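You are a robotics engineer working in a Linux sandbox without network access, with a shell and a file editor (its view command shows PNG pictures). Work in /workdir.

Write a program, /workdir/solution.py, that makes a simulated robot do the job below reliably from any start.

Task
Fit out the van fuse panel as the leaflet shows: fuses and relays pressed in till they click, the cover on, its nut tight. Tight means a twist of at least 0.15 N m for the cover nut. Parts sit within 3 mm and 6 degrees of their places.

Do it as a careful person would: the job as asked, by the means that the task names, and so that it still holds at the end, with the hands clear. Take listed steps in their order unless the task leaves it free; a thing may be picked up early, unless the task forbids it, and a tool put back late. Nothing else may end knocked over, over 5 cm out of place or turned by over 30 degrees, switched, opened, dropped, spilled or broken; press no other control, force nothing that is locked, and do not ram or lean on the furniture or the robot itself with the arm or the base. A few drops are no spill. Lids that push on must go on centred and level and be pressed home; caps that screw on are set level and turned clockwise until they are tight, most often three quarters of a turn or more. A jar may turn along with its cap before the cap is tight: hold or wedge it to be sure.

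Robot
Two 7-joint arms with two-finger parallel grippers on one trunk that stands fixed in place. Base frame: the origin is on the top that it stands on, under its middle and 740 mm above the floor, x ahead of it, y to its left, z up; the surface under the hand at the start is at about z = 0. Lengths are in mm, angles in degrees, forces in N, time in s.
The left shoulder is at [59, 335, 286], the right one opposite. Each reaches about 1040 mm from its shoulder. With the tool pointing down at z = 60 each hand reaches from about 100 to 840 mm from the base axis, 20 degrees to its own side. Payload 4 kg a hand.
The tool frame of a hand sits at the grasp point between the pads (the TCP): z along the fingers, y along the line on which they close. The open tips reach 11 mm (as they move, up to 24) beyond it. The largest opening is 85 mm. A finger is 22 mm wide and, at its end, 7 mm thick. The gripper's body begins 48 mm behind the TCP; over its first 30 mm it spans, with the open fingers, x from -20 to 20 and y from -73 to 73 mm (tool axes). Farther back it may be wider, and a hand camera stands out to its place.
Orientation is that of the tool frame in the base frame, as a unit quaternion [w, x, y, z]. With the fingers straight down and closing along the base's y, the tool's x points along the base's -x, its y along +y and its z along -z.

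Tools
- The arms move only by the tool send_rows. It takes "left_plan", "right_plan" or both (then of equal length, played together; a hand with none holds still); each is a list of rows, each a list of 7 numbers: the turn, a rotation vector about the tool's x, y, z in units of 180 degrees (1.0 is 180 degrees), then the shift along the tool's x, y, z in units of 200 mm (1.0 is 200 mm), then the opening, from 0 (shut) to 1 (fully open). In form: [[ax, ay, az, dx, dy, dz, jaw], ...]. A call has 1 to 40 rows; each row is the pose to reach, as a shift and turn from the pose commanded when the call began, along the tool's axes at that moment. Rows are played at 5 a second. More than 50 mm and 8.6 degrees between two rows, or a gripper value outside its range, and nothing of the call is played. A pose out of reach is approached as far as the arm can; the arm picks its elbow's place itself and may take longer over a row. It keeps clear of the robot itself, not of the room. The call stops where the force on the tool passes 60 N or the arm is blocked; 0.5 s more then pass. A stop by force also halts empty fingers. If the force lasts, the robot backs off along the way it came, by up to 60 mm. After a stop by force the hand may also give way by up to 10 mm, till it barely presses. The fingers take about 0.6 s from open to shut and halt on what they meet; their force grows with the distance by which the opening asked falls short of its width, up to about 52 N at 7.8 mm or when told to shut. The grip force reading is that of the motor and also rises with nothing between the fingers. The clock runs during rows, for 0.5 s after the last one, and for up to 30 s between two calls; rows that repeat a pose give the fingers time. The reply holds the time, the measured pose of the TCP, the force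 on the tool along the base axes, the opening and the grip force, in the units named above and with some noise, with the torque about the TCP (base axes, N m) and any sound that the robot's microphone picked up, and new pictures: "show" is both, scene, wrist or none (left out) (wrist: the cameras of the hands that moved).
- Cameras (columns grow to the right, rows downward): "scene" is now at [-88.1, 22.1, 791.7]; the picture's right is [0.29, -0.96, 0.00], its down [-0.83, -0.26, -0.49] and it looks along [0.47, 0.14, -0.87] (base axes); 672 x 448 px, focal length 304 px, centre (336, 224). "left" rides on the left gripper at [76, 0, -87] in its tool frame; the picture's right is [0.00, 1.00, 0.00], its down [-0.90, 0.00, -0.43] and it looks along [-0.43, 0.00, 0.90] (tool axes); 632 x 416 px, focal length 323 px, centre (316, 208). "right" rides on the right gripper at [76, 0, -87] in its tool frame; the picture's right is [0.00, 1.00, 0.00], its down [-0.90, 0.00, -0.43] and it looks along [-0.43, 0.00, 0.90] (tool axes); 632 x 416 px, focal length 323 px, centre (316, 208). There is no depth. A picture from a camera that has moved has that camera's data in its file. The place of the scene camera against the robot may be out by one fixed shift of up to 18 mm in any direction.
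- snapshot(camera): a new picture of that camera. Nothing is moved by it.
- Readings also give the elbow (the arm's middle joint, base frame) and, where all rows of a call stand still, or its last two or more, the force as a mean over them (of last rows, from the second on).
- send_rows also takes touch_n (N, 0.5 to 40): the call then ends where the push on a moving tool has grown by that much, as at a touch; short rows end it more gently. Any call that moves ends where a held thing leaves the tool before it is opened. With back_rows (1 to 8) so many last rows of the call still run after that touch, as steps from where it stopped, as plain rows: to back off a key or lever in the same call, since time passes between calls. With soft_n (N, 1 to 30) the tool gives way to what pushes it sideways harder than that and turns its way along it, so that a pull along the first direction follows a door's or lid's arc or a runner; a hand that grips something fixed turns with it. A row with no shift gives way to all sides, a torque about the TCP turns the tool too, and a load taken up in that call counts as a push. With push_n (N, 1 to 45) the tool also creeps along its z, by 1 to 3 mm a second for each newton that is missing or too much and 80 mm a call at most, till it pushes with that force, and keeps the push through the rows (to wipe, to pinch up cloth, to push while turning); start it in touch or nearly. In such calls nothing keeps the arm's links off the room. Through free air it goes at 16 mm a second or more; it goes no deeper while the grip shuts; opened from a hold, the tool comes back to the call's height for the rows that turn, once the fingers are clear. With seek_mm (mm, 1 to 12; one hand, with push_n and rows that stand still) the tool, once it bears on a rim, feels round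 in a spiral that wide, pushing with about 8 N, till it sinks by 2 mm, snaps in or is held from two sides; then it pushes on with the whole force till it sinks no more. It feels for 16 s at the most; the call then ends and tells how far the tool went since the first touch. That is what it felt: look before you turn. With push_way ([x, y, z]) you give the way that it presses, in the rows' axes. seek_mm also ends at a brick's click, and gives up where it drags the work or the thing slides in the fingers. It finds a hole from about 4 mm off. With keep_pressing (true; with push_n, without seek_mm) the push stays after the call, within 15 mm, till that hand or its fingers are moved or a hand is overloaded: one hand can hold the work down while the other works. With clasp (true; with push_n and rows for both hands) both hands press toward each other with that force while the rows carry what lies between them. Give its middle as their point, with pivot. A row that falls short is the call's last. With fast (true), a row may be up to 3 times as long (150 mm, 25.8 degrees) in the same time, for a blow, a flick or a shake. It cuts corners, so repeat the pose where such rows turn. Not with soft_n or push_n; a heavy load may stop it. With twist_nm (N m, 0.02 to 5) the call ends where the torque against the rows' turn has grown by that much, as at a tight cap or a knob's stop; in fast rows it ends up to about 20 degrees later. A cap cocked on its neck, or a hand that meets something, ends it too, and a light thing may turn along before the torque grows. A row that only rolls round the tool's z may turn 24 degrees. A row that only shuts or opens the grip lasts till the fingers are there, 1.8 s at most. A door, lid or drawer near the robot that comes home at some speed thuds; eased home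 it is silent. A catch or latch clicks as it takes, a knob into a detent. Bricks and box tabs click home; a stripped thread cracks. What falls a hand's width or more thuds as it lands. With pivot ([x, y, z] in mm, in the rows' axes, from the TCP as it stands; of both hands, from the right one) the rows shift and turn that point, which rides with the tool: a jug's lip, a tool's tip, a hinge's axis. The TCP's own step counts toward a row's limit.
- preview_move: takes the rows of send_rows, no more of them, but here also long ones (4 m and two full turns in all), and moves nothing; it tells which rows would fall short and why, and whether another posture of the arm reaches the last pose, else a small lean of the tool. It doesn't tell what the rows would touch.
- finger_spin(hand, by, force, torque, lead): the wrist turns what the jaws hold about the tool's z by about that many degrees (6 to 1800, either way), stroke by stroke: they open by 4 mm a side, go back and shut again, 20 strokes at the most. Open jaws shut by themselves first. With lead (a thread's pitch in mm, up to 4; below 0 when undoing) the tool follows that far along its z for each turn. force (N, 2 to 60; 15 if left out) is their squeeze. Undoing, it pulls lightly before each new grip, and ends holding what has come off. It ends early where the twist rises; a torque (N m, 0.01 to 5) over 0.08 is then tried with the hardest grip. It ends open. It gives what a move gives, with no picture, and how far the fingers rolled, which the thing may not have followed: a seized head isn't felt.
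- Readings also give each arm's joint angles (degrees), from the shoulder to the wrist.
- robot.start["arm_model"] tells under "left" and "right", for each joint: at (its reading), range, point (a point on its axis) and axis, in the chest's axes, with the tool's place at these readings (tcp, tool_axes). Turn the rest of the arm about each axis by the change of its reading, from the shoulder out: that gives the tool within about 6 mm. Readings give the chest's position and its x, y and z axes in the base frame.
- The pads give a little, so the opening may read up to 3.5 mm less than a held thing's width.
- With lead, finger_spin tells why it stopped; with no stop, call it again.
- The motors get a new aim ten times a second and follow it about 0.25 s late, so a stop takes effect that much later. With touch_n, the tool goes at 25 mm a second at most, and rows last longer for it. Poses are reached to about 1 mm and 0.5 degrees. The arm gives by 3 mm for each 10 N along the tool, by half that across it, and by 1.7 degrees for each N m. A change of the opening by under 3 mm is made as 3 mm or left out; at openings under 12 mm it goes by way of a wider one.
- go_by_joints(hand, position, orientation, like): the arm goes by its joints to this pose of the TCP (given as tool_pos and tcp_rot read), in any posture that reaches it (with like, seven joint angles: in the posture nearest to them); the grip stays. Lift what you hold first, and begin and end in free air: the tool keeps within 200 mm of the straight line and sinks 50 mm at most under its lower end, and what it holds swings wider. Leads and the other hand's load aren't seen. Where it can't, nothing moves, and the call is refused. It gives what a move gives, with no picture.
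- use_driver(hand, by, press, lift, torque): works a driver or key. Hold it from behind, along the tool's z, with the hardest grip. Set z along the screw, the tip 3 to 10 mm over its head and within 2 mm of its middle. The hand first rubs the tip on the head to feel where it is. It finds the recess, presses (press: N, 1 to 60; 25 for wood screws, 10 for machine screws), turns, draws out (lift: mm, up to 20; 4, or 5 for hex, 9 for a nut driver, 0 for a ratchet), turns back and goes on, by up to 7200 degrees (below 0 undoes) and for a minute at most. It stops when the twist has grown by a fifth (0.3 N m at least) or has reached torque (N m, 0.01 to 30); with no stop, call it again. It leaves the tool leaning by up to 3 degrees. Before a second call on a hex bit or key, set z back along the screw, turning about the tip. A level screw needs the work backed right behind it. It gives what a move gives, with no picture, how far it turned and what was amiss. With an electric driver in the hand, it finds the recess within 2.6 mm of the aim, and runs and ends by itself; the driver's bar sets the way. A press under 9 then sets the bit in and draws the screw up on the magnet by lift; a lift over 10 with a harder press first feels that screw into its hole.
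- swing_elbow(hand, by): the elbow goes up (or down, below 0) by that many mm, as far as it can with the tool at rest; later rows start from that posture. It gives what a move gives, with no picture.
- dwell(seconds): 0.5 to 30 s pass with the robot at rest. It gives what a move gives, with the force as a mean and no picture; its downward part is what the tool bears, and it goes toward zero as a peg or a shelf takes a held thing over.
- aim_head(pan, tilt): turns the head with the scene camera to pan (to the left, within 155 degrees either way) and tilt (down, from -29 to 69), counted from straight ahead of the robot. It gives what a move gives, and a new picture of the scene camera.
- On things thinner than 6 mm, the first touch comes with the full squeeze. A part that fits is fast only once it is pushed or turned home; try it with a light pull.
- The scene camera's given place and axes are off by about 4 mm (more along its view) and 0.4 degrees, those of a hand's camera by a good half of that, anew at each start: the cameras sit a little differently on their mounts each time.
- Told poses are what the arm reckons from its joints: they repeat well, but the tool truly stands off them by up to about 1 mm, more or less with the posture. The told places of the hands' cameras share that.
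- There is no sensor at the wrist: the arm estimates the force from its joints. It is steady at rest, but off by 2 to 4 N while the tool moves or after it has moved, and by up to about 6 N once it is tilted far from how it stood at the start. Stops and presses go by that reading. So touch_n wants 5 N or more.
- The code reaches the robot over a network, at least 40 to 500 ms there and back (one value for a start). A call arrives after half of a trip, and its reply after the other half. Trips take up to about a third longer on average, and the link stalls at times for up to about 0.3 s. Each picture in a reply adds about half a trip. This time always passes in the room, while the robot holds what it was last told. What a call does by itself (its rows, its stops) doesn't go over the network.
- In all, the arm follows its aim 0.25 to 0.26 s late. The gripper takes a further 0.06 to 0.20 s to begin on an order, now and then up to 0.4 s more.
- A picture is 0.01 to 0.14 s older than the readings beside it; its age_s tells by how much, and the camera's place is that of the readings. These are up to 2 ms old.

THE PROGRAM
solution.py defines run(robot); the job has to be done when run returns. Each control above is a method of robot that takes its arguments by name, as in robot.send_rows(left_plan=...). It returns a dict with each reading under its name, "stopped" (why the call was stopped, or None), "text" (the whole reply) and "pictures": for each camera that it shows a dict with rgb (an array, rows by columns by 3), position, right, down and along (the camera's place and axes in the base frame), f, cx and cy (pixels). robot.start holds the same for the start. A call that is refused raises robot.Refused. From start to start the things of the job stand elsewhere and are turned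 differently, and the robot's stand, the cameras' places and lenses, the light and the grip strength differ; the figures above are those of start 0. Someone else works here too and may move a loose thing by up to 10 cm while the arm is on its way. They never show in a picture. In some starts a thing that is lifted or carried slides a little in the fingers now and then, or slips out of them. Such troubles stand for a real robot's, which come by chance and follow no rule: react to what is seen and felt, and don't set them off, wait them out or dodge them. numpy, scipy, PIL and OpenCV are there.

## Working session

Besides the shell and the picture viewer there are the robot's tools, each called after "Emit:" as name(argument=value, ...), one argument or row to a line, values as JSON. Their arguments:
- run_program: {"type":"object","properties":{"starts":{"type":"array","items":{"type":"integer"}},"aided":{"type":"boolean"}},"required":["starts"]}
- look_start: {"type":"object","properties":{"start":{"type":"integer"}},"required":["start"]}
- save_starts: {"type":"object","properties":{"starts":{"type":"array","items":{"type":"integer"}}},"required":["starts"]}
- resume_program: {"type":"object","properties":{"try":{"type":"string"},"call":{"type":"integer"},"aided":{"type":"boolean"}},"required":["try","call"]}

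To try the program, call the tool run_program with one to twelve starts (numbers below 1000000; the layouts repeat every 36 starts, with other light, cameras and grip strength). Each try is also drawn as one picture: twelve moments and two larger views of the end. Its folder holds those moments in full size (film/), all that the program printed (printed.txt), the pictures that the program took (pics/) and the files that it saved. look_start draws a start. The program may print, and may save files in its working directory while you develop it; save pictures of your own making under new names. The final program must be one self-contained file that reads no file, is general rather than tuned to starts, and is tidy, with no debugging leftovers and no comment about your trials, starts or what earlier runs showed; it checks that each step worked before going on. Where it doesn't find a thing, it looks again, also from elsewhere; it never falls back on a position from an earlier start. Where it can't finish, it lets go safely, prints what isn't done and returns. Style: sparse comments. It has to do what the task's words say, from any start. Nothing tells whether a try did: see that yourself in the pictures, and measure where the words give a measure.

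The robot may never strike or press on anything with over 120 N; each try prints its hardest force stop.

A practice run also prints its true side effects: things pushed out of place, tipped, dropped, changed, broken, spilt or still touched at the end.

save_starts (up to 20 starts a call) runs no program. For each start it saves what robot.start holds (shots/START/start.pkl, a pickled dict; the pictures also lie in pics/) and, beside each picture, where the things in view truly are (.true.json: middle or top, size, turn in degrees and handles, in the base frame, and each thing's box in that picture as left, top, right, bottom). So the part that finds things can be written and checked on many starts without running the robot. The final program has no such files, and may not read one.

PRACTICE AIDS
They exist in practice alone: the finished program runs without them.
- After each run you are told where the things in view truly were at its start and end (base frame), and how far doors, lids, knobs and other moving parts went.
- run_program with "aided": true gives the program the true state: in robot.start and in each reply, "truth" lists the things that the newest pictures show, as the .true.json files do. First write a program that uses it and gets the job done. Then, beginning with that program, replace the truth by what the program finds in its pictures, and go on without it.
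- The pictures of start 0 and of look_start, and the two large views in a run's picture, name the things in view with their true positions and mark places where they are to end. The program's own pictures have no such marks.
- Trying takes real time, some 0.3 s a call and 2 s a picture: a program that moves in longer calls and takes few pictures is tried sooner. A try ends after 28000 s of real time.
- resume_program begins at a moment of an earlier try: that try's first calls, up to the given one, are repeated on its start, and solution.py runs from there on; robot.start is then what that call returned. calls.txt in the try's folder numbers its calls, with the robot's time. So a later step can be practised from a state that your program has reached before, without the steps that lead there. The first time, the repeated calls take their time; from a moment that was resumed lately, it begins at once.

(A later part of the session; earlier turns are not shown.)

```bash
cd /workdir/dev; cat src/60_scene.py
```

```text
SMALL = {"relay": (RELAY, "grey"), "red fuse": (FUSE, "red"), "orange fuse": (FUSE, "orange"), "blue fuse": (FUSE, "blue"),
         "green fuse": (FUSE, "green"), "yellow fuse": (FUSE, "yellow"), "nut": (NUT, "yellow")}
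# Model, and the paint and height at which its middle shows.
LARGE = {"panel": (PANEL, "dark", BLOCK_TOP), "leaflet": (LEAFLET, "paper", 190), "fuse holder": (FUSE_HOLDER, "light", 16),
         "relay holder": (RELAY_HOLDER, "light", 16), "cover": (COVER, "clear", 36)}
CELL = 20
CELLS = grid(np.arange(-500, 1101, CELL), np.arange(-1100, 1101, CELL), [0.0])
CELL_ROWS = len(np.unique(CELLS[:, 0]))
QUARTER_TURNS = Rotation.create_group("O").as_matrix()


def on_flat(mm, degrees):
    return freedoms((X, Y), (Z,), mm, degrees)


def any_way(mm, degrees):
    return freedoms((X, Y, Z), (X, Y, Z), mm, degrees)


def find_table(views):
    """Points on the table top, from the sight lines that come down steeply."""
    votes = sum(sample(view.paint("table", 1), view.project(CELLS)) * view.sees(CELLS) * (unit(view.pose.p - CELLS)[:, 2] > 0.5)
                for view in views)
    patches = ndimage.label(ndimage.binary_opening(votes.reshape(CELL_ROWS, -1) > 0.5, np.ones((3, 3))))[0]
    large = np.flatnonzero(np.bincount(patches.ravel())[1:] > 40) + 1
    return CELLS[np.isin(patches.ravel(), large), :2]


def find_large(views, name, cells):
    model, paint, height = LARGE[name]
    spots = cells + height * Z
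    shown = sum(sample(view.paint(paint, 1), view.project(spots)) * view.sees(spots) for view in views) > 0.1
    if not shown.any():
        return None
    seeds = cells[shown][::1 + shown.sum() // 160]
    if model is LEAFLET:
        coarse = cells[~(cells % (2 * CELL)).any(1)]
        seeds = coarse[norm(coarse[:, None] - seeds).min(1) < 150]
    turns = np.array(model.rests[0])
    p, R = np.repeat(seeds, len(turns), 0), np.tile(turns, (len(seeds), 1, 1))
    views = [view for view in views if view.sees(spots[shown]).any()]
    votes = sum(view.agreement(model.coat, None, p, R)[0] for view in views)
    fits = []
    for _ in range(4):
        best = votes.argmax()
        fits.append(climb(views, model.coat, None, Pose(p[best], R[best]), on_flat(25, 6)))
        votes[(norm(p - p[best]) < 60) & (R[:, :, 0] @ R[best, :, 0] > 0.7)] = -np.inf
    pose, votes, area = climb(views, model.coat, None, max(fits, key=lambda fit: fit[1])[0], on_flat(8, 2))
    shown = np.any([view.sees(pose(model.coat.points[model.coat.own])) for view in views], 0).mean()
    thing = Thing(name, model, pose, max(view.clarity(model, pose) for view in views), (shown > 0.5) * votes / max(area, 1))
    if model not in (PANEL, LEAFLET):
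        trim(views, thing)
    return thing


def slide(views, outline, pose, ways):
    """Shift a slab lengthwise till its ends lie on edges, then snap it."""
    shifts = np.outer(np.arange(-60, 60, 0.7), pose.R[:, 0])
    scores = np.mean([view.trace(outline, pose, shifts) for view in views], 0) - 0.002 * norm(shifts)
    return snap(views, outline, pose.shifted(shifts[scores.argmax()]), ways)


def trim(views, thing):
    """Put a slab onto its edges in the close pictures, first its sides and then its ends, if they show well."""
    outline, views = thing.model.outline, [view for view in views if view.clarity(thing.model, thing.pose) > 0.3]
    if views:
        pose, share = slide(views, outline, snap(views, outline, thing.pose, on_flat(2, 0.7))[0], on_flat(1, 0.5))
        if share > 0.6:
            thing.pose, thing.sure = pose, True


def find_fallen(views, point):
    """The cover near the point, where it may lie any way up and on other things."""
    coat, outline, fits = FALLEN_COVER.coat, FALLEN_COVER.outline, []
    seeds = grid(*[np.arange(-140, 141, 20)] * 2, (28, 58)) + point * (1, 1, 0)
    seeds = seeds[sum(sample(view.paint("veiled", 4), view.project(seeds)) for view in views) > -0.5]
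    for turns in np.array(FALLEN_COVER.rests) if len(seeds) else ():
        R = np.tile(turns, (len(seeds), 1, 1))
        p = np.repeat(seeds, len(turns), 0) - R @ COVER.body.middle
        votes = sum(view.agreement(coat, None, p, R)[0] for view in views)
        for _ in range(4):
            best = votes.argmax()
            rough = Pose(p[best], R[best])
            for mm, degrees in ((15, 6), (10, 5), (6, 4)):
                rough, merit, area = climb(views, coat, None, rough, any_way(mm, degrees))
            for pose in (rough * rolled(degrees) for degrees in (0, -12, 12)):
                for _ in range(2):
                    pose = snap(views, outline, pose, any_way(3, 3), (7, 5, 4, 3), 0.6)[0]
                    pose, share = slide(views, outline, pose, any_way(1.5, 1.5))
                points = pose(outline.points)
                if merit > 0.3 * area and points[:, 2].min() > -6 and np.mean([view.sees(points) for view in views]) > 0.5:
                    fits.append((share, pose))
            votes[(norm(p - p[best]) < 25) & (R[:, :, 0] @ R[best, :, 0] > 0.99)] = -np.inf
    share, pose = max(fits, key=lambda fit: fit[0], default=(0, Pose()))
    pose = lay_down(views, FALLEN_COVER, pose)
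    pose = max(pose, pose * rolled(180), key=lambda way: snap(views, COVER_HOLE, way, on_flat(0.7, 0), (3, 2))[1] + 0.05 * way.R[2, 2])
    return Thing("cover", COVER, pose, max(view.clarity(COVER, pose) for view in views), share)


def find_resting(view, name, uv):
    """The best pose for a small part that shows at uv and rests on the table, and its merit."""
    model, colour = SMALL[name]
    starts = []
    for turns, odds in zip(model.rests, (1, 0.8, 0.8, 0.8) if view.scale(view.on_plane(uv, 0)) > 0.6 else (1,)):
        heights = model.corners @ turns[0][2]
        z = -heights.min()
        spots = [view.on_plane(uv, z + rise) * (1, 1, 0) + z * Z for rise in (0, heights.max())]
        p, R = np.repeat(spots, len(turns), 0), np.tile(turns, (2, 1, 1))
        votes = view.agreement(model.coat, colour, p, R)[0]
        for _ in range(2 if odds == 1 else 1):
            best = votes.argmax()
            starts.append((votes[best], odds, Pose(p[best], R[best])))
            votes[np.einsum("nij,ij->n", R, R[best]) > 2.3] = -np.inf
    least, fits = 0.7 * max(start[0] for start in starts), []
    for votes, odds, pose in starts:
        if votes >= least or odds == 1:
            pose, votes, area = climb([view], model.coat, colour, pose, on_flat(3, 9), 6)
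            share = 0.6
            if view.scale(pose.p) > 0.7:
                pose, share = snap([view], model.outline, pose, on_flat(1.5, 4))
            thing = Thing(name, model, pose, view.clarity(model, pose), share * (votes > 0.3 * area))
            thing.sure = thing.sharp > 0.6 and share > (0.8 if model is RELAY else 0.66)
            fits.append((thing, votes * odds * (0.3 + share)))
    return max(fits, key=lambda fit: fit[1])


def find_lying(views, name, point, likely=()):
    """The pose, however it is turned, in which a small part near the point explains the pictures best."""
    model, colour = SMALL[name]

    def refine(pose):
        pose, share = snap(views, model.outline, pose, any_way(1.5, 4), slack=0.6)
        votes, area = np.sum([view.agreement(model.coat, colour, pose.p[None], pose.R[None]) for view in views], 0)[:, 0]
        share *= pose(model.corners)[:, 2].min() > -5
        return votes * (0.1 + share), pose, share * (votes > 0.3 * area)

    spots = grid(*[np.arange(-40, 41, 4)] * 2, np.arange(4, 70, 4)) + point * (1, 1, 0)
    shown = np.mean([sample(view.paint(colour, 4 * view.scale(point)), view.project(spots)) for view in views], 0)
    seeds = spots[np.argsort(0.006 * norm(spots - point) - shown)[:60]]
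    p, R = np.tile(seeds, (50, 1)), Rotation.random(3000, random_state=0).as_matrix()
    fits = [refine(pose) for pose in likely]
    for _ in range(2):
        votes = sum(view.agreement(model.coat, colour, p, R)[0] for view in views)
        for _ in range(7):
            best = votes.argmax()
            fits.append(refine(climb(views, model.coat, colour, Pose(p[best], R[best]), any_way(3, 9))[0]))
            votes[np.einsum("nij,ij->n", R, R[best]) > 2.5] = -np.inf
        _, pose, share = max(fits, key=lambda fit: fit[0])
        p, R = np.tile(pose.p, (24, 1)), pose.R @ QUARTER_TURNS
    pose = lay_down(views, model, pose)
    return Thing(name, model, pose, max(view.clarity(model, pose) for view in views), share)


def lay_down(views, model, pose):
    """The pose at rest on the table, if the given one comes near to that."""
    ups = [sign * turns[0][2] for turns in model.rests for sign in (1, -1)] + [unit(pose.R[2] * (1, 1, 0))] * (model is NUT)
    up = max(ups, key=lambda up: up @ pose.R[2])
    height = 12.2 if model is NUT and abs(up[2]) < 0.5 else -(model.corners @ up).min()
    resting = Pose((*pose.p[:2], height), Rotation.align_vectors([Z], [pose.R @ up])[0].as_matrix() @ pose.R)
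    if np.less(resting.apart(pose), (4.5, 20 if model is NUT else 8)).all():
        return snap(views, model.outline, resting, on_flat(1.5, 4), slack=0.6)[0]
    return pose


def find_held(view, model, grip):
    """The grip by which a thing lies in the hand: the one reckoned, unless the picture shows that it slid or swung."""
    reckoned, closing, fits = view.tool * grip, view.tool.R[:, 1], []
    shifts = np.outer(np.linspace(-10, 10, 51), unit(np.cross(closing, reckoned.p - view.pose.p)))
    view.open[:] = 1
    for angle in (0, *range(4, 41, 2), *range(-4, -41, -2)):
        pose = reckoned.nudged(np.r_[0, 0, 0, np.radians(angle) * closing])
        scores = view.trace(model.outline, pose, shifts) - 0.012 * norm(shifts) - 0.005 * abs(angle) - 0.06 * bool(angle)
        fits.append((scores.max(), pose.shifted(shifts[scores.argmax()])))
    score, pose = max(fits, key=lambda fit: fit[0])
    return view.tool.inv * pose if score > 0.45 and max(pose.apart(reckoned)) > 2.2 else grip


def blobs(view, paint, height):
    """Where patches of a paint, of about a small part's size, show: in the picture and at that height."""
    _, _, stats, middles = cv2.connectedComponentsWithStats(np.uint8(view.paint(paint) > 0))
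    points = view.on_plane(middles, height)
    areas = stats[:, 4] / view.scale(points) ** 2
    good = (areas > (200 if paint == "light" else 110)) & (areas < 2600) & (stats[:, 4] > 9)
    return list(zip(middles[good], points[good]))


class Scene(Driver):
    """Finds the things and keeps track of them.

    `seen` is how sharply each cell of the table has been seen. `guesses` are names and places where a part may lie
    oddly, `refuted` those where a close look showed none. The cover counts as `tumbled` once it may lie any way up.
    """

    def __init__(self, robot):
        super().__init__(robot)
        self.table, self.cells, self.seen, self.guesses, self.refuted = None, None, None, [], []
        self.tumbled = False

    def named(self, name):
        """The things of that name that are not yet fitted, the surest first."""
        return sorted((t for t in self.things if t.name == name and not t.fitted), key=lambda t: -t.sharp * t.fit)

    @property
    def panel(self):
        return self.named("panel")[0]

    def loose(self, thing):
        return not thing.fitted and all(arm.held is not thing for arm in self.arms)

    def screens(self, names, grow):
        """What hides the table: the things of these names, and all that are held or fitted."""
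        return [thing.screen(grow) for thing in self.things if thing.name in names or not self.loose(thing)]

    def plausible(self, name, point):
        return self.inset(point) > 0 and all(n != name or norm((p - point)[:2]) > 25 for n, p in self.refuted)

    def inset(self, points):
        """How far inside the table's edge the points are."""
        inward = unit((np.roll(self.table, -1, 0) - self.table)[:, ::-1] * (-1, 1))
        return ((np.asarray(points)[..., None, :2] - self.table) * inward).sum(-1).min(-1)

    def lay_out(self, views, known=()):
        """Find the table, which also takes in the arms' feet and the known points."""
        for view in views:
            view.mask()
        feet = [arm.foot[0].p[:2] + 70 * BALL[:, :2] for arm in self.arms]
        self.table = cv2.convexHull(np.vstack([*feet, *known, find_table(views)]).astype(np.float32))[:, 0]
        self.cells = CELLS[self.inset(CELLS) > 0]
        self.seen = np.zeros(len(self.cells))

    def fence(self):
        """Mark the table's edge behind the panel and wall the table in, to keep the arms out of what is beyond."""
        panel = self.panel.pose
        corners = panel.inv(np.pad(self.table, ((0, 0), (0, 1))))
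        self.back = panel * Pose(corners[:, 1].max() * Y)
        self.walls = [(panel * Pose(((corners @ way).max() + 100 + spare) * way), (1200, 1200, high) - 1100 * np.abs(way), 0)
                      for way, spare, high in ((X, 170, 420), (-X, 170, 420), (-Y, 170, 420), (Y, 130, 900))]
        # A hand that stands out there might be caught in something: it stays at rest.
        self.free = [arm for arm in self.arms if self.back.inv(arm.pose.p)[1] < 50] or self.arms

    def chart(self, views, names, least=0.38):
        """Find these large things afresh."""
        for name in names:
            for view in views:
                view.mask(self.screens(list(LARGE)[:list(LARGE).index(name)], 6))
            found = find_large(views, name, self.cells)
            if not found or found.fit < least:
                continue
            if name == "cover" and not found.sure:
                known = [norm(cover.pose.p - found.pose.p) for cover in self.named(name)]
                if found.fit < 0.65 or min(known, default=0) > 150:
                    self.guesses.append((name, found.pose.p))
                    continue
            self.things = [thing for thing in self.things if thing.name != name] + [found]

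    def calibrate(self, views):
        """Fit the panel and the cameras' mounts together to the panel's edges; tells whether that worked."""
        near, far = [view for view in views if view.arm], [view for view in views if not view.arm]
        if not near:
            return False
        for view in views:
            view.mask()
        panel = climb(near, PANEL.coat, None, self.panel.pose, on_flat(10, 2))[0]
        panel = snap(near, PANEL.outline, panel, on_flat(4, 1), (8, 6, 4, 3))[0]
        self.head.shift += panel.p - climb(far, PANEL.coat, None, panel, freedoms((X, Y), (), 10, 0))[0].p
        lenses = [self.head] + [arm.lens for arm in self.arms]

        def place(x):
            steps = dict(zip(lenses, x[6:].reshape(3, 6)))
            return [(view.pose * Pose().nudged(steps[view.lens])).inv * panel.nudged(x[:6]) for view in views]

        spread = [3, 3, 0.03, 0.001, 0.001, 0.02, 6, 6, 10, 0.007, 0.007, 0.007] + [3, 3, 5, 0.006, 0.006, 0.006] * 2
        x, share = align([(PANEL.outline, view) for view in views], place, spread, (10, 8, 6, 4, 3, 2, 2))
        if share < 0.3:
            return False
        self.panel.pose = panel.nudged(x[:6])
        for lens, step in zip(lenses, x[6:].reshape(3, 6)):
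            lens.fix = lens.fix * Pose().nudged(step)
        return True

    def notice(self, view):
        """Bring what is known up to date with a picture."""
        for thing in self.things:
            thing.sure = False
        self.notice_large(view)
        loose = [thing for thing in self.things if thing.name in SMALL and self.loose(thing)]
        self.things = [thing for thing in self.things if thing not in loose]
        view.mask(self.screens(LARGE, 3))
        shown = view.sees(self.cells + 5 * Z)
        known = [thing for thing in loose if not self.gone(view, thing)]
        found = self.spot(view, self.screens(LARGE, 3) + [thing.screen(3) for thing in known if thing.studied])
        room = self.room()
        for thing in found:
            thing.sure &= room.gap(thing.pose(thing.model.corners)).min() > 8  # else it may lean on something
        kept = []
        for thing in sorted(found + known, key=lambda thing: -min(thing.sharp, 0.7) - thing.studied):
            if all(norm(thing.pose.p - k.pose.p) > 14 + 16 * (thing.name == k.name and (k in found) != (thing in found))
                   for k in kept):
                kept.append(thing)
        self.guess(view, kept)
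        shown |= view.sees(self.cells + 20 * Z) & (room.gap(self.cells + 6 * Z) < 0)
        self.seen = np.maximum(self.seen, view.scale(self.cells) * shown)
        self.things += kept

    def notice_large(self, view):
        self.chart([view], [name for name in list(LARGE)[1:4] if not self.named(name)], 0.55)
        view.mask(self.screens(("panel", "leaflet"), 3))
        for holder in self.named("fuse holder") + self.named("relay holder"):
            trim([view], holder)
        if all(self.loose(thing) for thing in self.things if thing.name == "cover"):
            view.mask(self.screens(list(LARGE)[:4], 3))
            for cover in self.named("cover"):
                top = cover.pose(COVER.coat.points[COVER.coat.own & (COVER.coat.normals[:, 2] > 0)])
                if view.scale(cover.pose.p) > 0.6 and (sample(view.paint("bare"), view.project(top)) > 0).mean() > 0.6:
                    self.things.remove(cover)
            if not (self.tumbled and any(cover.studied for cover in self.named("cover"))):
                self.chart([view], ["cover"], 0.55)

    @staticmethod
    def gone(view, thing):
        votes, area = view.agreement(thing.model.coat, SMALL[thing.name][1], thing.pose.p[None], thing.pose.R[None])
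        return view.clarity(thing.model, thing.pose) >= min(0.9 * thing.sharp, 0.7) and votes < 0.1 * area

    def spot(self, view, screens):
        """The small parts that a picture shows on the table."""
        found = []
        view.mask(screens)
        for paint in ("light", "red", "orange", "blue", "green", "yellow"):
            names = [name for name, (_, colour) in SMALL.items() if colour == paint.replace("light", "grey")]
            for _ in range(2):
                things = [max((find_resting(view, name, uv) for name in names), key=lambda fit: fit[1])[0]
                          for uv, point in blobs(view, paint, 10) if self.inset(point) > 0]
                things = [t for t in things if t.fit and t.sharp > 0.08 and (t.sure or self.plausible(t.name, t.pose.p))]
                if not things:
                    break
                found += things
                view.mask(screens + [thing.screen(1.5) for thing in found])
        return found

    def guess(self, view, known):
        """Note the patches of colour that nothing known accounts for."""
        screens = self.screens(("leaflet",), 4) + [thing.screen(4) for thing in known]
        screens += [(holder.pose, [SPARE_FUSE], 8) for holder in self.named("fuse holder")]
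        view.mask(screens + [(self.panel.pose, [LABEL], 4)] + self.screens(list(LARGE)[2:], 4))
        self.guesses += [("relay", point) for _, point in blobs(view, "light", 25)]
        view.mask(screens)
        self.guesses += [(name, point) for name, (model, colour) in SMALL.items()
                         for _, point in blobs(view, "yellow" if model is RELAY else colour, 20)]

    def measure(self, views, name, point):
        """Fit a thing of that name near the point to several pictures; gives it in a list, if it is there."""
        if name == "cover":
            return self.measure_cover(views, point)
        for view in views:
            view.mask(self.screens((), 1))
        slots = {FUSE: FUSE_SLOTS, RELAY: RELAY_SLOTS}.get(SMALL[name][0], ())
        standing = [self.panel.pose * Pose(p) for p in grid(slots, [0], range(42, 55, 3))]
        resting = [find_resting(view, name, view.project(point + 6 * Z))[0].pose for view in views]
        thing = find_lying(views, name, point, [pose for pose in standing + resting if norm((pose.p - point)[:2]) < 50])
        if thing.fit < 0.58 or self.inset(thing.pose.p) < 0:
            return []
        self.things = [thing] + [t for t in self.things if t.name not in SMALL or not self.loose(t)
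                                 or norm(t.pose.p - thing.pose.p) > (25 if t.name == name else 10)]
        return [thing]

    def measure_cover(self, views, point):
        self.chart(views, ["cover"])
        if self.tumbled:
            for view in views:
                view.mask(self.screens(list(LARGE)[1:4], 3) + [(self.panel.pose, [LABEL], 1)])
            fallen = find_fallen(views, point)
            if fallen.fit > 0.52:
                self.things = [thing for thing in self.things if thing.name != "cover"] + [fallen]
        return [cover for cover in self.named("cover") if norm((cover.pose.p - point)[:2]) < 70]

    def panel_in(self, view):
        """The panel's pose as this picture shows it."""
        view.mask([thing.screen(2) for thing in self.things if thing.name != "panel"])
        pose, share = snap([view], PANEL.outline, self.panel.pose, on_flat(1, 0.2))
        return pose if share > 0.3 else self.panel.pose
```

```bash
cd /workdir/dev; sed -n 1,250p src/80_job.py
```

```text
# The leaflet's steps: what goes where along the panel.
STEPS = [("yellow fuse", -72), ("green fuse", -48), ("yellow fuse", -24), ("orange fuse", 24), ("red fuse", 48),
         ("blue fuse", 72), ("relay", -112), ("relay", 112), ("cover", 0), ("nut", 0)]
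# Height when seated, how far above that it stops if it misses its hole, the play that frees it from the fingers,
# and the forces with which the fingers can push it.
Fit = collections.namedtuple("Fit", "height rim play forces")
FITS = {FUSE: Fit(POCKET_FLOOR + 10.65, 12.7, 4.3, (33, 33)), RELAY: Fit(POCKET_FLOOR + 12.5, 11, 6, (33, 38, 38)),
        COVER: Fit(LEDGE, 18, 14, ()), NUT: Fit(STUD_TOP - 3, 10, 9, ())}
NUT_WIDTH, NUT_TWIST, NUT_LEAD = 24.4, 0.3, 1.0
PATIENCE = 3000  # seconds for one step
USELESS = 400  # the cost of a grip that serves only to lay a part elsewhere


def seats(model, x):
    """The places of a part in the panel's frame that count as the same."""
    return [flat(x, 0, yaw, FITS[model].height) for yaw in range(0, 360, 30 if model is NUT else 180)]


def grasps(thing):
    """Tool poses that take a resting thing, each with a cost and the width between the pads."""
    model, pose = thing.model, thing.pose
    heights = pose(np.clip(model.corners, -40, 40))[:, 2]
    axes = {COVER: [Y, Z], NUT: [turn(Z, yaw) @ X for yaw in range(0, 180, 30)] + [Z]}.get(model, [X, Y, Z])
    shifts = {COVER: (20, 40), NUT: (6,)}.get(model, (5, 10, 14))
    tilts = range(-30, 31, 15) if model is COVER else range(-60, 61, 15)
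    for axis in axes:
        closing, extent = pose.R @ axis, model.corners @ axis
        if abs(closing[2]) > 0.6:
            continue
        middle = pose(model.body.middle + axis * ((extent.max() + extent.min()) / 2 - model.body.middle @ axis))
        level = unit(np.cross(closing, Z))
        down = np.cross(closing, level)
        lows = sorted({max(heights.min() + 1, heights.max() - depth) for depth in (18, 10)})
        length = np.ptp(pose(model.body.corners()) @ level)
        for tilt, shift, low in itertools.product(tilts, (0, *shifts, *np.negative(shifts)), lows):
            a = np.radians(tilt)
            way = np.cos(a) * down + np.sin(a) * level
            tip = middle + (shift + 11 * np.sign(a) * (np.cos(a) - np.cos(2 * a))) * level
            tip += down * (low + 11 * abs(np.sin(a)) + 7 * abs(closing[2]) - middle[2]) / down[2]
            cost = 0.7 * abs(tilt) + 45 * abs(shift) / shifts[-1] + 4 * (low - lows[0]) + 60 * abs(closing[2])
            if abs(shift) < length / 2 + 4:
                for side in (closing, -closing):
                    yield cost, frame(tip, way, side).back(tip_reach(np.ptp(extent))), np.ptp(extent)


def head_grips(model, tilt):
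    """Grips from the head's side, by which a part can be set in."""
    overlap = {FUSE: 9, RELAY: 11, NUT: 10, COVER: 18}[model]
    sides, shifts = ((Y, -Y), (-70, -35, 35, 70)) if model is COVER else ((X, -X, Y, -Y), (0,))
    for side, shift, a in itertools.product(sides, shifts, np.radians(sorted({tilt, -tilt}))):
        level = np.cross(side, Z)
        tip = model.body.middle + (model.body.half[2] - overlap + 5 * abs(np.sin(a))) * Z + (shift + 8 * np.sin(a)) * level
        yield frame(tip, np.sin(a) * level - np.cos(a) * Z, side).back(tip_reach(2 * abs(model.body.half @ side))).inv


def squeeze(model, width):
    """The opening to ask for: the cover is held lightly."""
    return width - 3 if model is COVER else 0


def hands_apart(model, given, taken):
    """Whether a second hand can take this grip while the first holds the thing by that."""
    first, second = Room(hand_blocks(Pose(), span(model, given))), given * taken.inv
    skin = second(hand_skin(round(span(model, taken) + 12)))
    balls = placed(WRIST_BALLS, second)
    return first.gap(np.vstack([skin, skin - 25 * second.R[:, 2]]), 10).min() > 1.5 \
        and (first.gap(balls[:, :3]) - balls[:, 3]).min() > 8


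class Fitter(Mover):
    """Does the job. `slot` is the place along the panel that is being fitted, `hint` where its part was last known."""

    def __init__(self, robot):
        super().__init__(robot)
        self.slot, self.hint = None, None

    def seatings(self, arm, thing, grip):
        """The strokes that put the thing, held by this grip, into its seat; each has the seat for its index."""
        model, room = thing.model, self.room(thing)
        opening, lift = span(model, grip) + FITS[model].play, (100 if model is COVER else 80) * Z
        ends = [(seat, self.panel.pose * seat * grip.inv) for seat in seats(model, self.slot)]
        ends = [(seat, end, hand_gap(room, end, opening, lift)) for seat, end in ends if end.R[2, 2] < -0.66]
        ends = [(seat, end, 10 * max(0, 2 - gap) + 100 * (end.R[2, 2] > -0.8)) for seat, end, gap in ends if gap > -1]
        found = self.strokes(arm, [(end.shifted(lift), end) for _, end, _ in ends], opening, placed(model.balls, grip), thing)
        return sorted((s._replace(cost=s.cost + ends[s.index][2], index=ends[s.index][0]) for s in found), key=lambda s: s.cost)

    def taker_grips(self, taker, thing):
        """The most upright grips by which this hand could set the thing in, each with its cost."""
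        for tilt in (0, 15, 30) if thing.model is not COVER or self.tumbled else ():
            grips = [(strokes[0].cost + tilt, grip) for grip in head_grips(thing.model, tilt)
                     if (strokes := self.seatings(taker, thing, grip))]
            if grips:
                return grips
        return []

    def plan_pick(self, thing):
        """The best stroke for picking the thing up, with the opening for its index."""
        room, best = self.room(thing), None
        ready = {arm: self.taker_grips(self.other(arm), thing) for arm in self.arms}
        candidates = list(grasps(thing))
        for least, most in ((0, 25), (25, 50), (50, 999)):
            if best and best.cost < least + 130:
                break
            clear = []
            for cost, end, width in candidates:
                for play in (14, 6) if least <= cost < most else ():
                    gap = hand_gap(room, end, min(width + play, FULL_OPEN), -80 * end.R[:, 2])
                    if gap > 1.5:
                        clear.append((cost + 4 * (14 - play) + 4 * max(0, 2.4 - gap), end, width + play))
                        break
            for arm in self.arms:
                found = self.strokes(arm, [(end.back(80), end) for _, end, _ in clear], max(arm.width, 44), None, thing)
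                for stroke in sorted(cheapest(found), key=lambda s: s.cost + clear[s.index][0]):
                    cost, grip = stroke.cost + clear[stroke.index][0], stroke.end.inv * thing.pose
                    if best and cost >= best.cost:
                        break
                    ways = [0.4 * max(0, way.cost - 50) + 80 * (way.end.R[2, 2] > -0.8) for way in self.seatings(arm, thing, grip)]
                    cost += min(ways or [20 + 0.4 * extra for extra, taken in ready[arm] if hands_apart(thing.model, grip, taken)],
                                default=USELESS)
                    if not best or cost < best.cost:
                        best = stroke._replace(cost=cost, index=clear[stroke.index][2])
        return best

    def reluctance(self, thing):
        """Of like parts, one that lies on the panel comes first, one that is only dimly seen last."""
        return 300 * max(0, 0.4 - thing.sharp * thing.fit) - 500 * (Room(self.panel.blocks()).gap(thing.pose.p) < 25)

    def pick(self, name):
        hover = None
        for _ in self.tries(10):
            self.find(name, self.hint)
            plans = [(self.plan_pick(thing), thing) for thing in self.named(name)[:3]]
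            plan, thing = min(plans, key=lambda p: p[0].cost + self.reluctance(p[1]) if p[0] else 1e9)
            self.hint = thing.pose.p
            if name == "cover" and self.tumbled and not thing.studied:
                plan = None
            there = plan and hover and hover.arm is plan.arm and np.abs(plan.q_start - plan.arm.q).max() < 45 \
                and np.less(hover.start.apart(plan.start), (35, 32)).all()
            if there and (thing.sure or thing.studied):
                return self.grasp(plan, thing)
            if plan and not there:
                self.goto(plan)
                self.notice(self.look(plan.arm))
                hover = plan
            elif thing.studied:
                thing.studied = False
                break
            else:
                self.study(name, thing.pose.p)
                hover = None
        raise Failed(f"there is no way to take the {name}")

    def grasp(self, plan, thing):
        arm, grip = plan.arm, plan.end.inv * thing.pose
        width, thing.studied = span(thing.model, grip), False
        self.move(arm, plan.start, plan.end.back(45), jaw=plan.index, step=12, hold=0)
        self.move(arm, plan.end, step=5, touch_n=10)
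        if arm.pose.apart(plan.end)[0] < 3:
            self.move(arm, jaw=squeeze(thing.model, width), hold=3)
            arm.held, arm.grip = thing, arm.pose.inv * thing.pose
            arm.grip.p[1] = grip.p[1]
            if arm.holds():
                self.move(arm, arm.aim.shifted(10 * Z), plan.start, step=10)
                return
            arm.held = None
            self.move(arm, jaw=plan.index, hold=3)
        self.move(arm, plan.start, step=12)
        raise Failed(f"the {thing.name} wasn't where the fingers went")

    def plan_meeting(self, giver, grips):
        """The giver's stroke to where the other hand can take the thing by one of these grips."""
        taker, thing = self.other(giver), giver.held
        side = np.sign(giver.chain.points[0, 1])
        upright = frame((0, 0, 0), Z, np.cross(Z, giver.grip.R[2] + 0.01 * X)).R.T
        best, load = (np.inf, None), np.vstack([giver.load(), giver.load() + (0, 0, 60, 0)])
        for z, enough in ((150, 170), (260, 230), (380, np.inf)):
            turns = [turn(Z, yaw - 90 * side) @ turn(Y, lean) @ upright for yaw, lean in grid((-60, -30, 0, 30, 60), (30, 55, 85))]
            places = [Pose((x, y, z), R) for x, y in grid((240, 340, 440), (-110, 0, 110)) for R in turns]
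            pairs = [(end.back(60), end) for end in (place * giver.grip.inv for place in places)]
            gives = cheapest(self.strokes(giver, pairs, giver.width + 14, load, dip=40))[:45]
            for extra, grip in grips:
                ends = [places[give.index] * grip.inv for give in gives]
                for take in self.strokes(taker, [(end.back(60), end) for end in ends], span(thing.model, grip) + 12, dip=40):
                    cost = extra + take.cost + gives[take.index].cost
                    if cost < best[0] and self.arms_apart(gives[take.index], take):
                        best = cost, gives[take.index]
            if best[0] < enough:
                return best[1]
        raise Failed("the hands can't meet")

    @staticmethod
    def arms_apart(one, other):
        a, b = (s.arm.balls([s.q_start, s.q_end]).transpose(1, 0, 2) for s in (one, other))
        return min(ball_gap(p[:ARM_END].reshape(-1, 4), q.reshape(-1, 4)) for p, q in ((a, b), (b, a))) > 25

    def hand_over(self, giver, grips):
        taker, thing = self.other(giver), giver.held
        give = self.plan_meeting(giver, grips)
        self.goto(give._replace(start=give.end, q_start=give.q_end))
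        self.gauge(giver)
        grips = [(extra, grip) for extra, grip in grips if hands_apart(thing.model, giver.grip, grip)]
        opening = max([span(thing.model, grip) + 12 for _, grip in grips], default=0)
        takes = self.strokes(taker, [(end.back(60), end) for end in (thing.pose * grip.inv for _, grip in grips)], opening)
        takes.sort(key=lambda take: take.cost + grips[take.index][0])
        take = next((take for take in takes if self.arms_apart(give, take)), None)
        if not take:
            raise Failed(f"the {thing.name} lies awry in the hand")
        grip = grips[take.index][1]
        width = span(thing.model, grip)
        self.travel(take)
        self.move(taker, take.end.back(25), jaw=width + 12, step=10, hold=3)
        self.move(taker, take.end, step=5, touch_n=10)
        if taker.pose.apart(take.end)[0] < 3 and giver.holds():
            self.move(taker, jaw=squeeze(thing.model, width), hold=3)
            if max(taker.jaw + 1.5, width - 3) < taker.width < width + 3:
                giver.held, taker.held, taker.grip = None, thing, grip
                self.move(giver, jaw=giver.width + 14, hold=3)
                self.move(giver, give.start, step=12)
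                return
            self.move(taker, jaw=width + 12, hold=3)
        self.move(taker, take.start, step=12)
        raise Failed(f"the {taker.name} hand didn't get the {thing.name}")

    def insert(self, stroke, troubles):
        arm, thing = stroke.arm, stroke.arm.held
        fit = FITS[thing.model]
        self.goto(stroke)
        seat = self.panel_in(self.gauge(arm)) * stroke.index
        home, opening = seat * arm.grip.inv, arm.width + fit.play
        if hand_gap(self.room(), home, opening, 60 * Z) < -1.5 or home.apart(stroke.end)[1] > 20:
            raise Failed(f"the {thing.name} lies awry in the hand")
        self.move(arm, home.shifted(stroke.start.p - stroke.end.p), step=12, hold=0)
        self.move(arm, home.shifted((fit.rim + 9) * Z), step=5, touch_n=12)
        self.keep(arm)
        if arm.pose.p[2] > home.p[2] + fit.rim + 12 or not self.enter(arm, home, fit, 4 + 1.5 * troubles):
            if thing.model is COVER:
                if self.tumbled and arm.pose.p[2] > home.p[2] + fit.rim + 7:  # with its roof down, it stops high
                    arm.grip = arm.grip * rolled(180)
                self.tumbled = True
            self.move(arm, arm.pose.shifted(25 * Z), stroke.start, step=8)
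            raise Failed(f"the {thing.name} didn't go home")
        self.move(arm, jaw=opening, hold=3)
        arm.held, thing.pose = None, seat
        self.move(arm, arm.aim.shifted(25 * Z), step=10)
        thing.fitted = not fit.forces or self.snapped or self.press(arm, thing)
        self.move(arm, stroke.start, step=12)
        if not thing.fitted:
            raise Failed(f"the {thing.name} doesn't click")
```

```bash
cd /workdir/dev; sed -n 251,490p src/80_job.py
```

```text
    def enter(self, arm, home, fit, seek):
        """Lower the held thing into its seat, feeling for the way in if need be; tells whether it has found it."""
        self.snapped = False
        self.move(arm, home, step=2, touch_n=7)
        mouth = home.p[2] + np.clip(arm.pose.p[2] - home.p[2] - 2.2, fit.rim - 3.5, fit.rim - 1.2)
        for options in ({"hold": 7}, {"hold": 4, "seek_mm": seek}):
            if arm.pose.p[2] > mouth and not self.snapped:
                self.push(arm, 21 if fit.forces else 7, **options)
        inside = arm.pose.p[2] < mouth
        for newtons in (8, 11):
            if inside and not fit.forces and arm.pose.p[2] > home.p[2] + 2.5:
                rocked = [arm.aim.nudged(np.r_[0, 0, 0, 0, 0, np.radians(0.7 * k)]) for k in (0, 1, 2, 1, 0, -1, -2, -1, 0)]
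                self.push(arm, newtons, *rocked, hold=5)
        self.drive(arm, fit.forces if inside else ())
        if inside and arm.held.model is NUT:
            self.move(arm, arm.aim.shifted(-5 * Z), step=1, touch_n=6)
            if arm.pose.p[2] < home.p[2] - 3.2:  # with its collar up, the nut slips past the thread
                arm.grip = frame(arm.grip.p, -arm.grip.R[:, 2], Y)
                return False
        return self.snapped or inside if fit.forces else arm.pose.p[2] < home.p[2] + 2.5

    def drive(self, arm, forces, more=0):
        """Press with one force after the other till it clicks, giving way and stirring to free a jam; then ease off."""
        shift = np.zeros(3)
        for k, newtons in enumerate(forces):
            if not self.snapped:
                step = 0.25 * arm.force * (1, 1, 0) * (k > 0)
                ring = [arm.aim.shifted(step + 2 * turn(Z, a) @ X) for a in range(0, 361, 30) if k]
                self.push(arm, newtons, *ring, arm.aim.shifted(step), hold=4 if k else 8)
                shift += step
        if more and not self.snapped:
            self.move(arm, arm.aim.shifted(-GIVE * more * Z), step=1, hold=3)
        if arm.force[2] > 6:
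            self.push(arm, 3, arm.aim.shifted(-shift), hold=6)

    def feel(self, arm, point):
        """Come down on the point with the shut fingers until they touch; gives the tool's height for the point itself."""
        R = arm.aim.R
        end = Pose(point - R @ (-11 * np.clip(5 * R[2, 0], -1, 1), 0, tip_reach(0)), R)
        self.move(arm, end.shifted(16 * Z), jaw=0, step=10, hold=4)
        self.move(arm, end.shifted(-3 * Z), step=2, touch_n=8)
        return end.p[2]

    def press(self, arm, thing):
        """Press a fuse or relay home by its head; tells whether it is."""
        for more in (0, 9):
            home = self.feel(arm, thing.pose(thing.model.body.half * Z))
            if arm.pose.p[2] < home - 2:
                return False
            self.drive(arm, (45, 45), more)
            height = arm.pose.p[2] - home
            self.move(arm, arm.pose.shifted(15 * Z), step=8)
            if self.snapped:
                return True
        return abs(height) < 1

    def layings(self, arm, opening):
        """Strokes that lay the held thing on a free spot, first those where the hands reach it well."""
        model, grip, room = arm.held.model, arm.grip, self.room()
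        flips = [np.eye(3), turn(Z, 180)] + [turn(X, a) for a in {NUT: (180,), COVER: (90, 180, 270)}.get(model, ())]
        R = min((model.rests[0][0] @ flip @ grip.R.T for flip in flips), key=lambda R: R[2, 2])
        R = turn(np.cross(R[:, 2], -Z) + 1e-9, max(0, np.degrees(np.arccos(np.clip(-R[2, 2], -1, 1))) - 50)) @ R
        lowest = (np.vstack([grip(model.corners), hand_skin(round(arm.width))]) @ R[2]).min()
        reach = cdist(self.cells, [a.foot[0].p * (1, 1, 0) for a in self.free])
        costs = (np.maximum(340 - reach, 0) + np.maximum(reach - 600, 0)).sum(1) + 0.1 * norm(self.cells - arm.pose.p)
        costs += 4 * np.maximum(85 - room.gap(self.cells + 8 * Z), 0) + 4 * np.maximum(90 - self.inset(self.cells), 0)
        costs += 100 * np.maximum(0.6 - self.seen, 0) + 300 * (norm(self.cells - self.hint) < 60)
        for _ in range(25):
            spot, ends = self.cells[costs.argmin()], []
            costs[norm(self.cells - spot) < 50] = np.inf
            for yaw in range(0, 360, 30 if model is not COVER else 15):
                turned = turn(Z, yaw) @ R
                end = Pose(spot - (turned @ grip.p) * (1, 1, 0) + (1.5 - lowest) * Z, turned)
                balls = placed(model.balls, end * grip)
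                if (room.gap(balls[:, :3]) - balls[:, 3]).min() > 4 and self.inset(balls).min() > 45 \
                        and hand_gap(room, end, opening + 10, -80 * turned[:, 2]) > 1.5:
                    ends.append(end)
            yield from cheapest(self.strokes(arm, [(end.back(80), end) for end in ends], opening, arm.load()))

    def put_down(self, arm):
        """Lay the held thing on the table, if possible so that it can be taken from there to its seat."""
        thing, grip, opening = arm.held, arm.grip, min(arm.width + 14, FULL_OPEN)
        options = []
        for stroke in itertools.islice(self.layings(arm, opening), 40):
            plan = self.plan_pick(Thing(thing.name, thing.model, stroke.end * grip))
            options.append((plan.cost if plan else np.inf, stroke))
            if min(cost for cost, _ in options) < 100 + 8 * len(options):
                break
        if not options:
            raise Failed(f"there is no room to put the {thing.name} down")
        stroke = min(options, key=lambda option: option[0])[1]
        self.goto(stroke)
        self.notice(self.look(arm))
        balls = placed(thing.model.balls, stroke.end * grip)
        if (self.room().gap(balls[:, :3]) - balls[:, 3]).min() < 0 or hand_gap(self.room(), stroke.end, opening, 0 * Z) < 1:
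            raise Failed("the spot isn't free")
        self.move(arm, stroke.end.back(25), step=12, hold=0)
        self.move(arm, stroke.end, step=3, touch_n=8)
        self.move(arm, jaw=opening, hold=3)
        arm.held, thing.sharp, self.hint = None, 0.3, thing.pose.p
        self.move(arm, stroke.start, step=12)

    def lose(self, arm):
        """Look for a thing that has left the hand."""
        thing, self.hint = arm.held, arm.held.pose.p * (1, 1, 0)
        self.things.remove(thing)
        arm.held, self.seen[:], self.refuted, self.guesses = None, 0, [], [(thing.name, self.hint)]
        self.tumbled |= thing.model is COVER
        number = len(self.named(thing.name)) + 1
        self.move(arm, jaw=60, hold=3)
        self.notice(self.look(arm))
        self.notice(self.look())
        self.find(thing.name, self.hint, number)

    def fit(self, name, slot):
        self.slot, self.hint, self.misses, troubles = slot, self.panel.pose.p, [], 0
        self.deadline = self.clock + PATIENCE
        for _ in self.tries(40):
            arm = next((arm for arm in self.arms if arm.held), None)
            try:
                if arm and not arm.holds():
                    self.call("dwell", seconds=1.5)
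                if arm is None:
                    self.pick(name)
                elif arm.width < arm.jaw + 1.5:
                    self.lose(arm)
                elif troubles > (0 if name == "cover" and arm.grip.R[2, 2] < -0.5 else 2) or not arm.holds():
                    self.put_down(arm)
                    if slot:
                        self.study(name, self.panel.pose((slot, 0, BLOCK_TOP)))
                elif strokes := self.seatings(arm, arm.held, arm.grip):
                    return self.insert(strokes[0], troubles)
                elif grips := [(extra, grip) for extra, grip in self.taker_grips(self.other(arm), arm.held)
                               if hands_apart(arm.held.model, arm.grip, grip)]:
                    self.hand_over(arm, grips)
                    if name == "cover":
                        self.put_down(self.other(arm))
                else:
                    self.put_down(arm)
                troubles = 0
            except Failed as trouble:
                print(f"{trouble}; trying again")
                troubles += 1
                self.misses.append(self.attempt)
                if troubles % 3 == 0:
                    self.scan()
        raise Stuck(f"the {name} couldn't be fitted")

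    def plan_turning(self, nut):
        """The best stroke down to the nut, with the angle by which the hand can roll from there for its index."""
        ends = [Pose(nut.pose.p + (tip_reach(NUT_WIDTH) - 3) * Z, turn(Z, yaw) @ DOWN) for yaw in range(0, 360, 30)]
        room, options = self.room(nut), []
        for arm in self.arms:
            found = self.strokes(arm, [(end.back(70), end) for end in ends], 40, None, nut)
            Q, R, good, sweeps = np.array([s.q_end for s in found]), np.array([s.end.R for s in found]), True, 0
            for angle in range(15, 166, 15) if found else ():
                Q, reached = arm.chain.settle(Q, ends[0].p, R @ turn(Z, angle), 3)
                good &= reached & (arm.chain.slack(Q) > 8) & (room.clearance(arm.balls(Q)[:, :WRIST_END]) > 8)
                sweeps += 15 * good
            options += [s._replace(cost=s.cost - sweeps[k], index=int(sweeps[k]) - 15) for k, s in enumerate(found)]
        options = [stroke for stroke in options if stroke.index >= 30]
        if not options:
            raise Failed("no hand can turn the nut")
        return min(options, key=lambda s: s.cost)

    def tighten(self, nut):
        stroke = self.plan_turning(nut)
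        arm, sweep = stroke.arm, stroke.index
        self.goto(stroke, [(*stroke.end((0, 0, -120)), 125)])
        stud = self.panel_in(self.look(arm))(STUD_TOP * Z)
        end = Pose((*stud[:2], stroke.end.p[2]), stroke.end.R)
        self.move(arm, end.back(25), jaw=38, step=12, hold=2)
        self.move(arm, end, step=4, touch_n=10)
        try:
            for turned in range(0, 3600, sweep):
                if arm.width < 30:
                    self.move(arm, jaw=38, hold=2)
                self.move(arm, end.back(-min(NUT_LEAD * turned / 360, 5)), jaw=38)
                stop = self.call("finger_spin", hand=arm.name, by=sweep, force=20, torque=NUT_TWIST, lead=NUT_LEAD)["stopped"]
                arm.aim = arm.pose
                if arm.width < NUT_WIDTH - 5:
                    self.things.remove(nut)
                    self.seen[:], self.refuted = 0, []
                    raise Failed("the nut has come off")
                if stop:
                    break
            self.move(arm, jaw=40, hold=3)
            self.move(arm, arm.aim.shifted(25 * Z), step=12)
            if "twist" not in (stop or "") or self.feel(arm, stud) + 2 < arm.pose.p[2]:
                raise Failed("the nut isn't tight on the cover")
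        finally:
            self.move(arm, arm.pose.shifted(60 * Z), step=12)

    def secure(self):
        for _ in range(4):
            if not any(thing.name == "nut" and thing.fitted for thing in self.things):
                self.fit("nut", 0)
            try:
                return self.tighten(next(thing for thing in self.things if thing.name == "nut" and thing.fitted))
            except Failed as trouble:
                print(f"{trouble}; trying again")
                self.misses.append(self.attempt)
        raise Stuck("the nut couldn't be tightened")

    def retire(self):
        """Let go of whatever is held and take the hands clear."""
        for arm in self.arms:
            for _ in range(4):
                try:
                    if arm.held:
                        self.put_down(arm)
                    self.park(arm, np.array([(*self.panel.pose.p, 200)]))
                    break
                except Failed as trouble:
                    print(trouble)
                    self.misses.append(self.attempt)


def run(robot):
    fitter = Fitter(robot)
    left = [f"{name} at {slot} mm" if slot else name for name, slot in STEPS] + ["tightening the nut"]
    try:
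        fitter.survey()
        for step in STEPS:
            fitter.fit(*step)
            left.pop(0)
        fitter.secure()
        left.pop(0)
    except (Failed, Stuck) as trouble:
        print(trouble)
    except Exception as error:
        print(f"unforeseen trouble: {error!r}")
    if fitter.named("panel"):
        fitter.retire()
    print("Not done: " + ", ".join(left) if left else "The panel is fitted out.")
```

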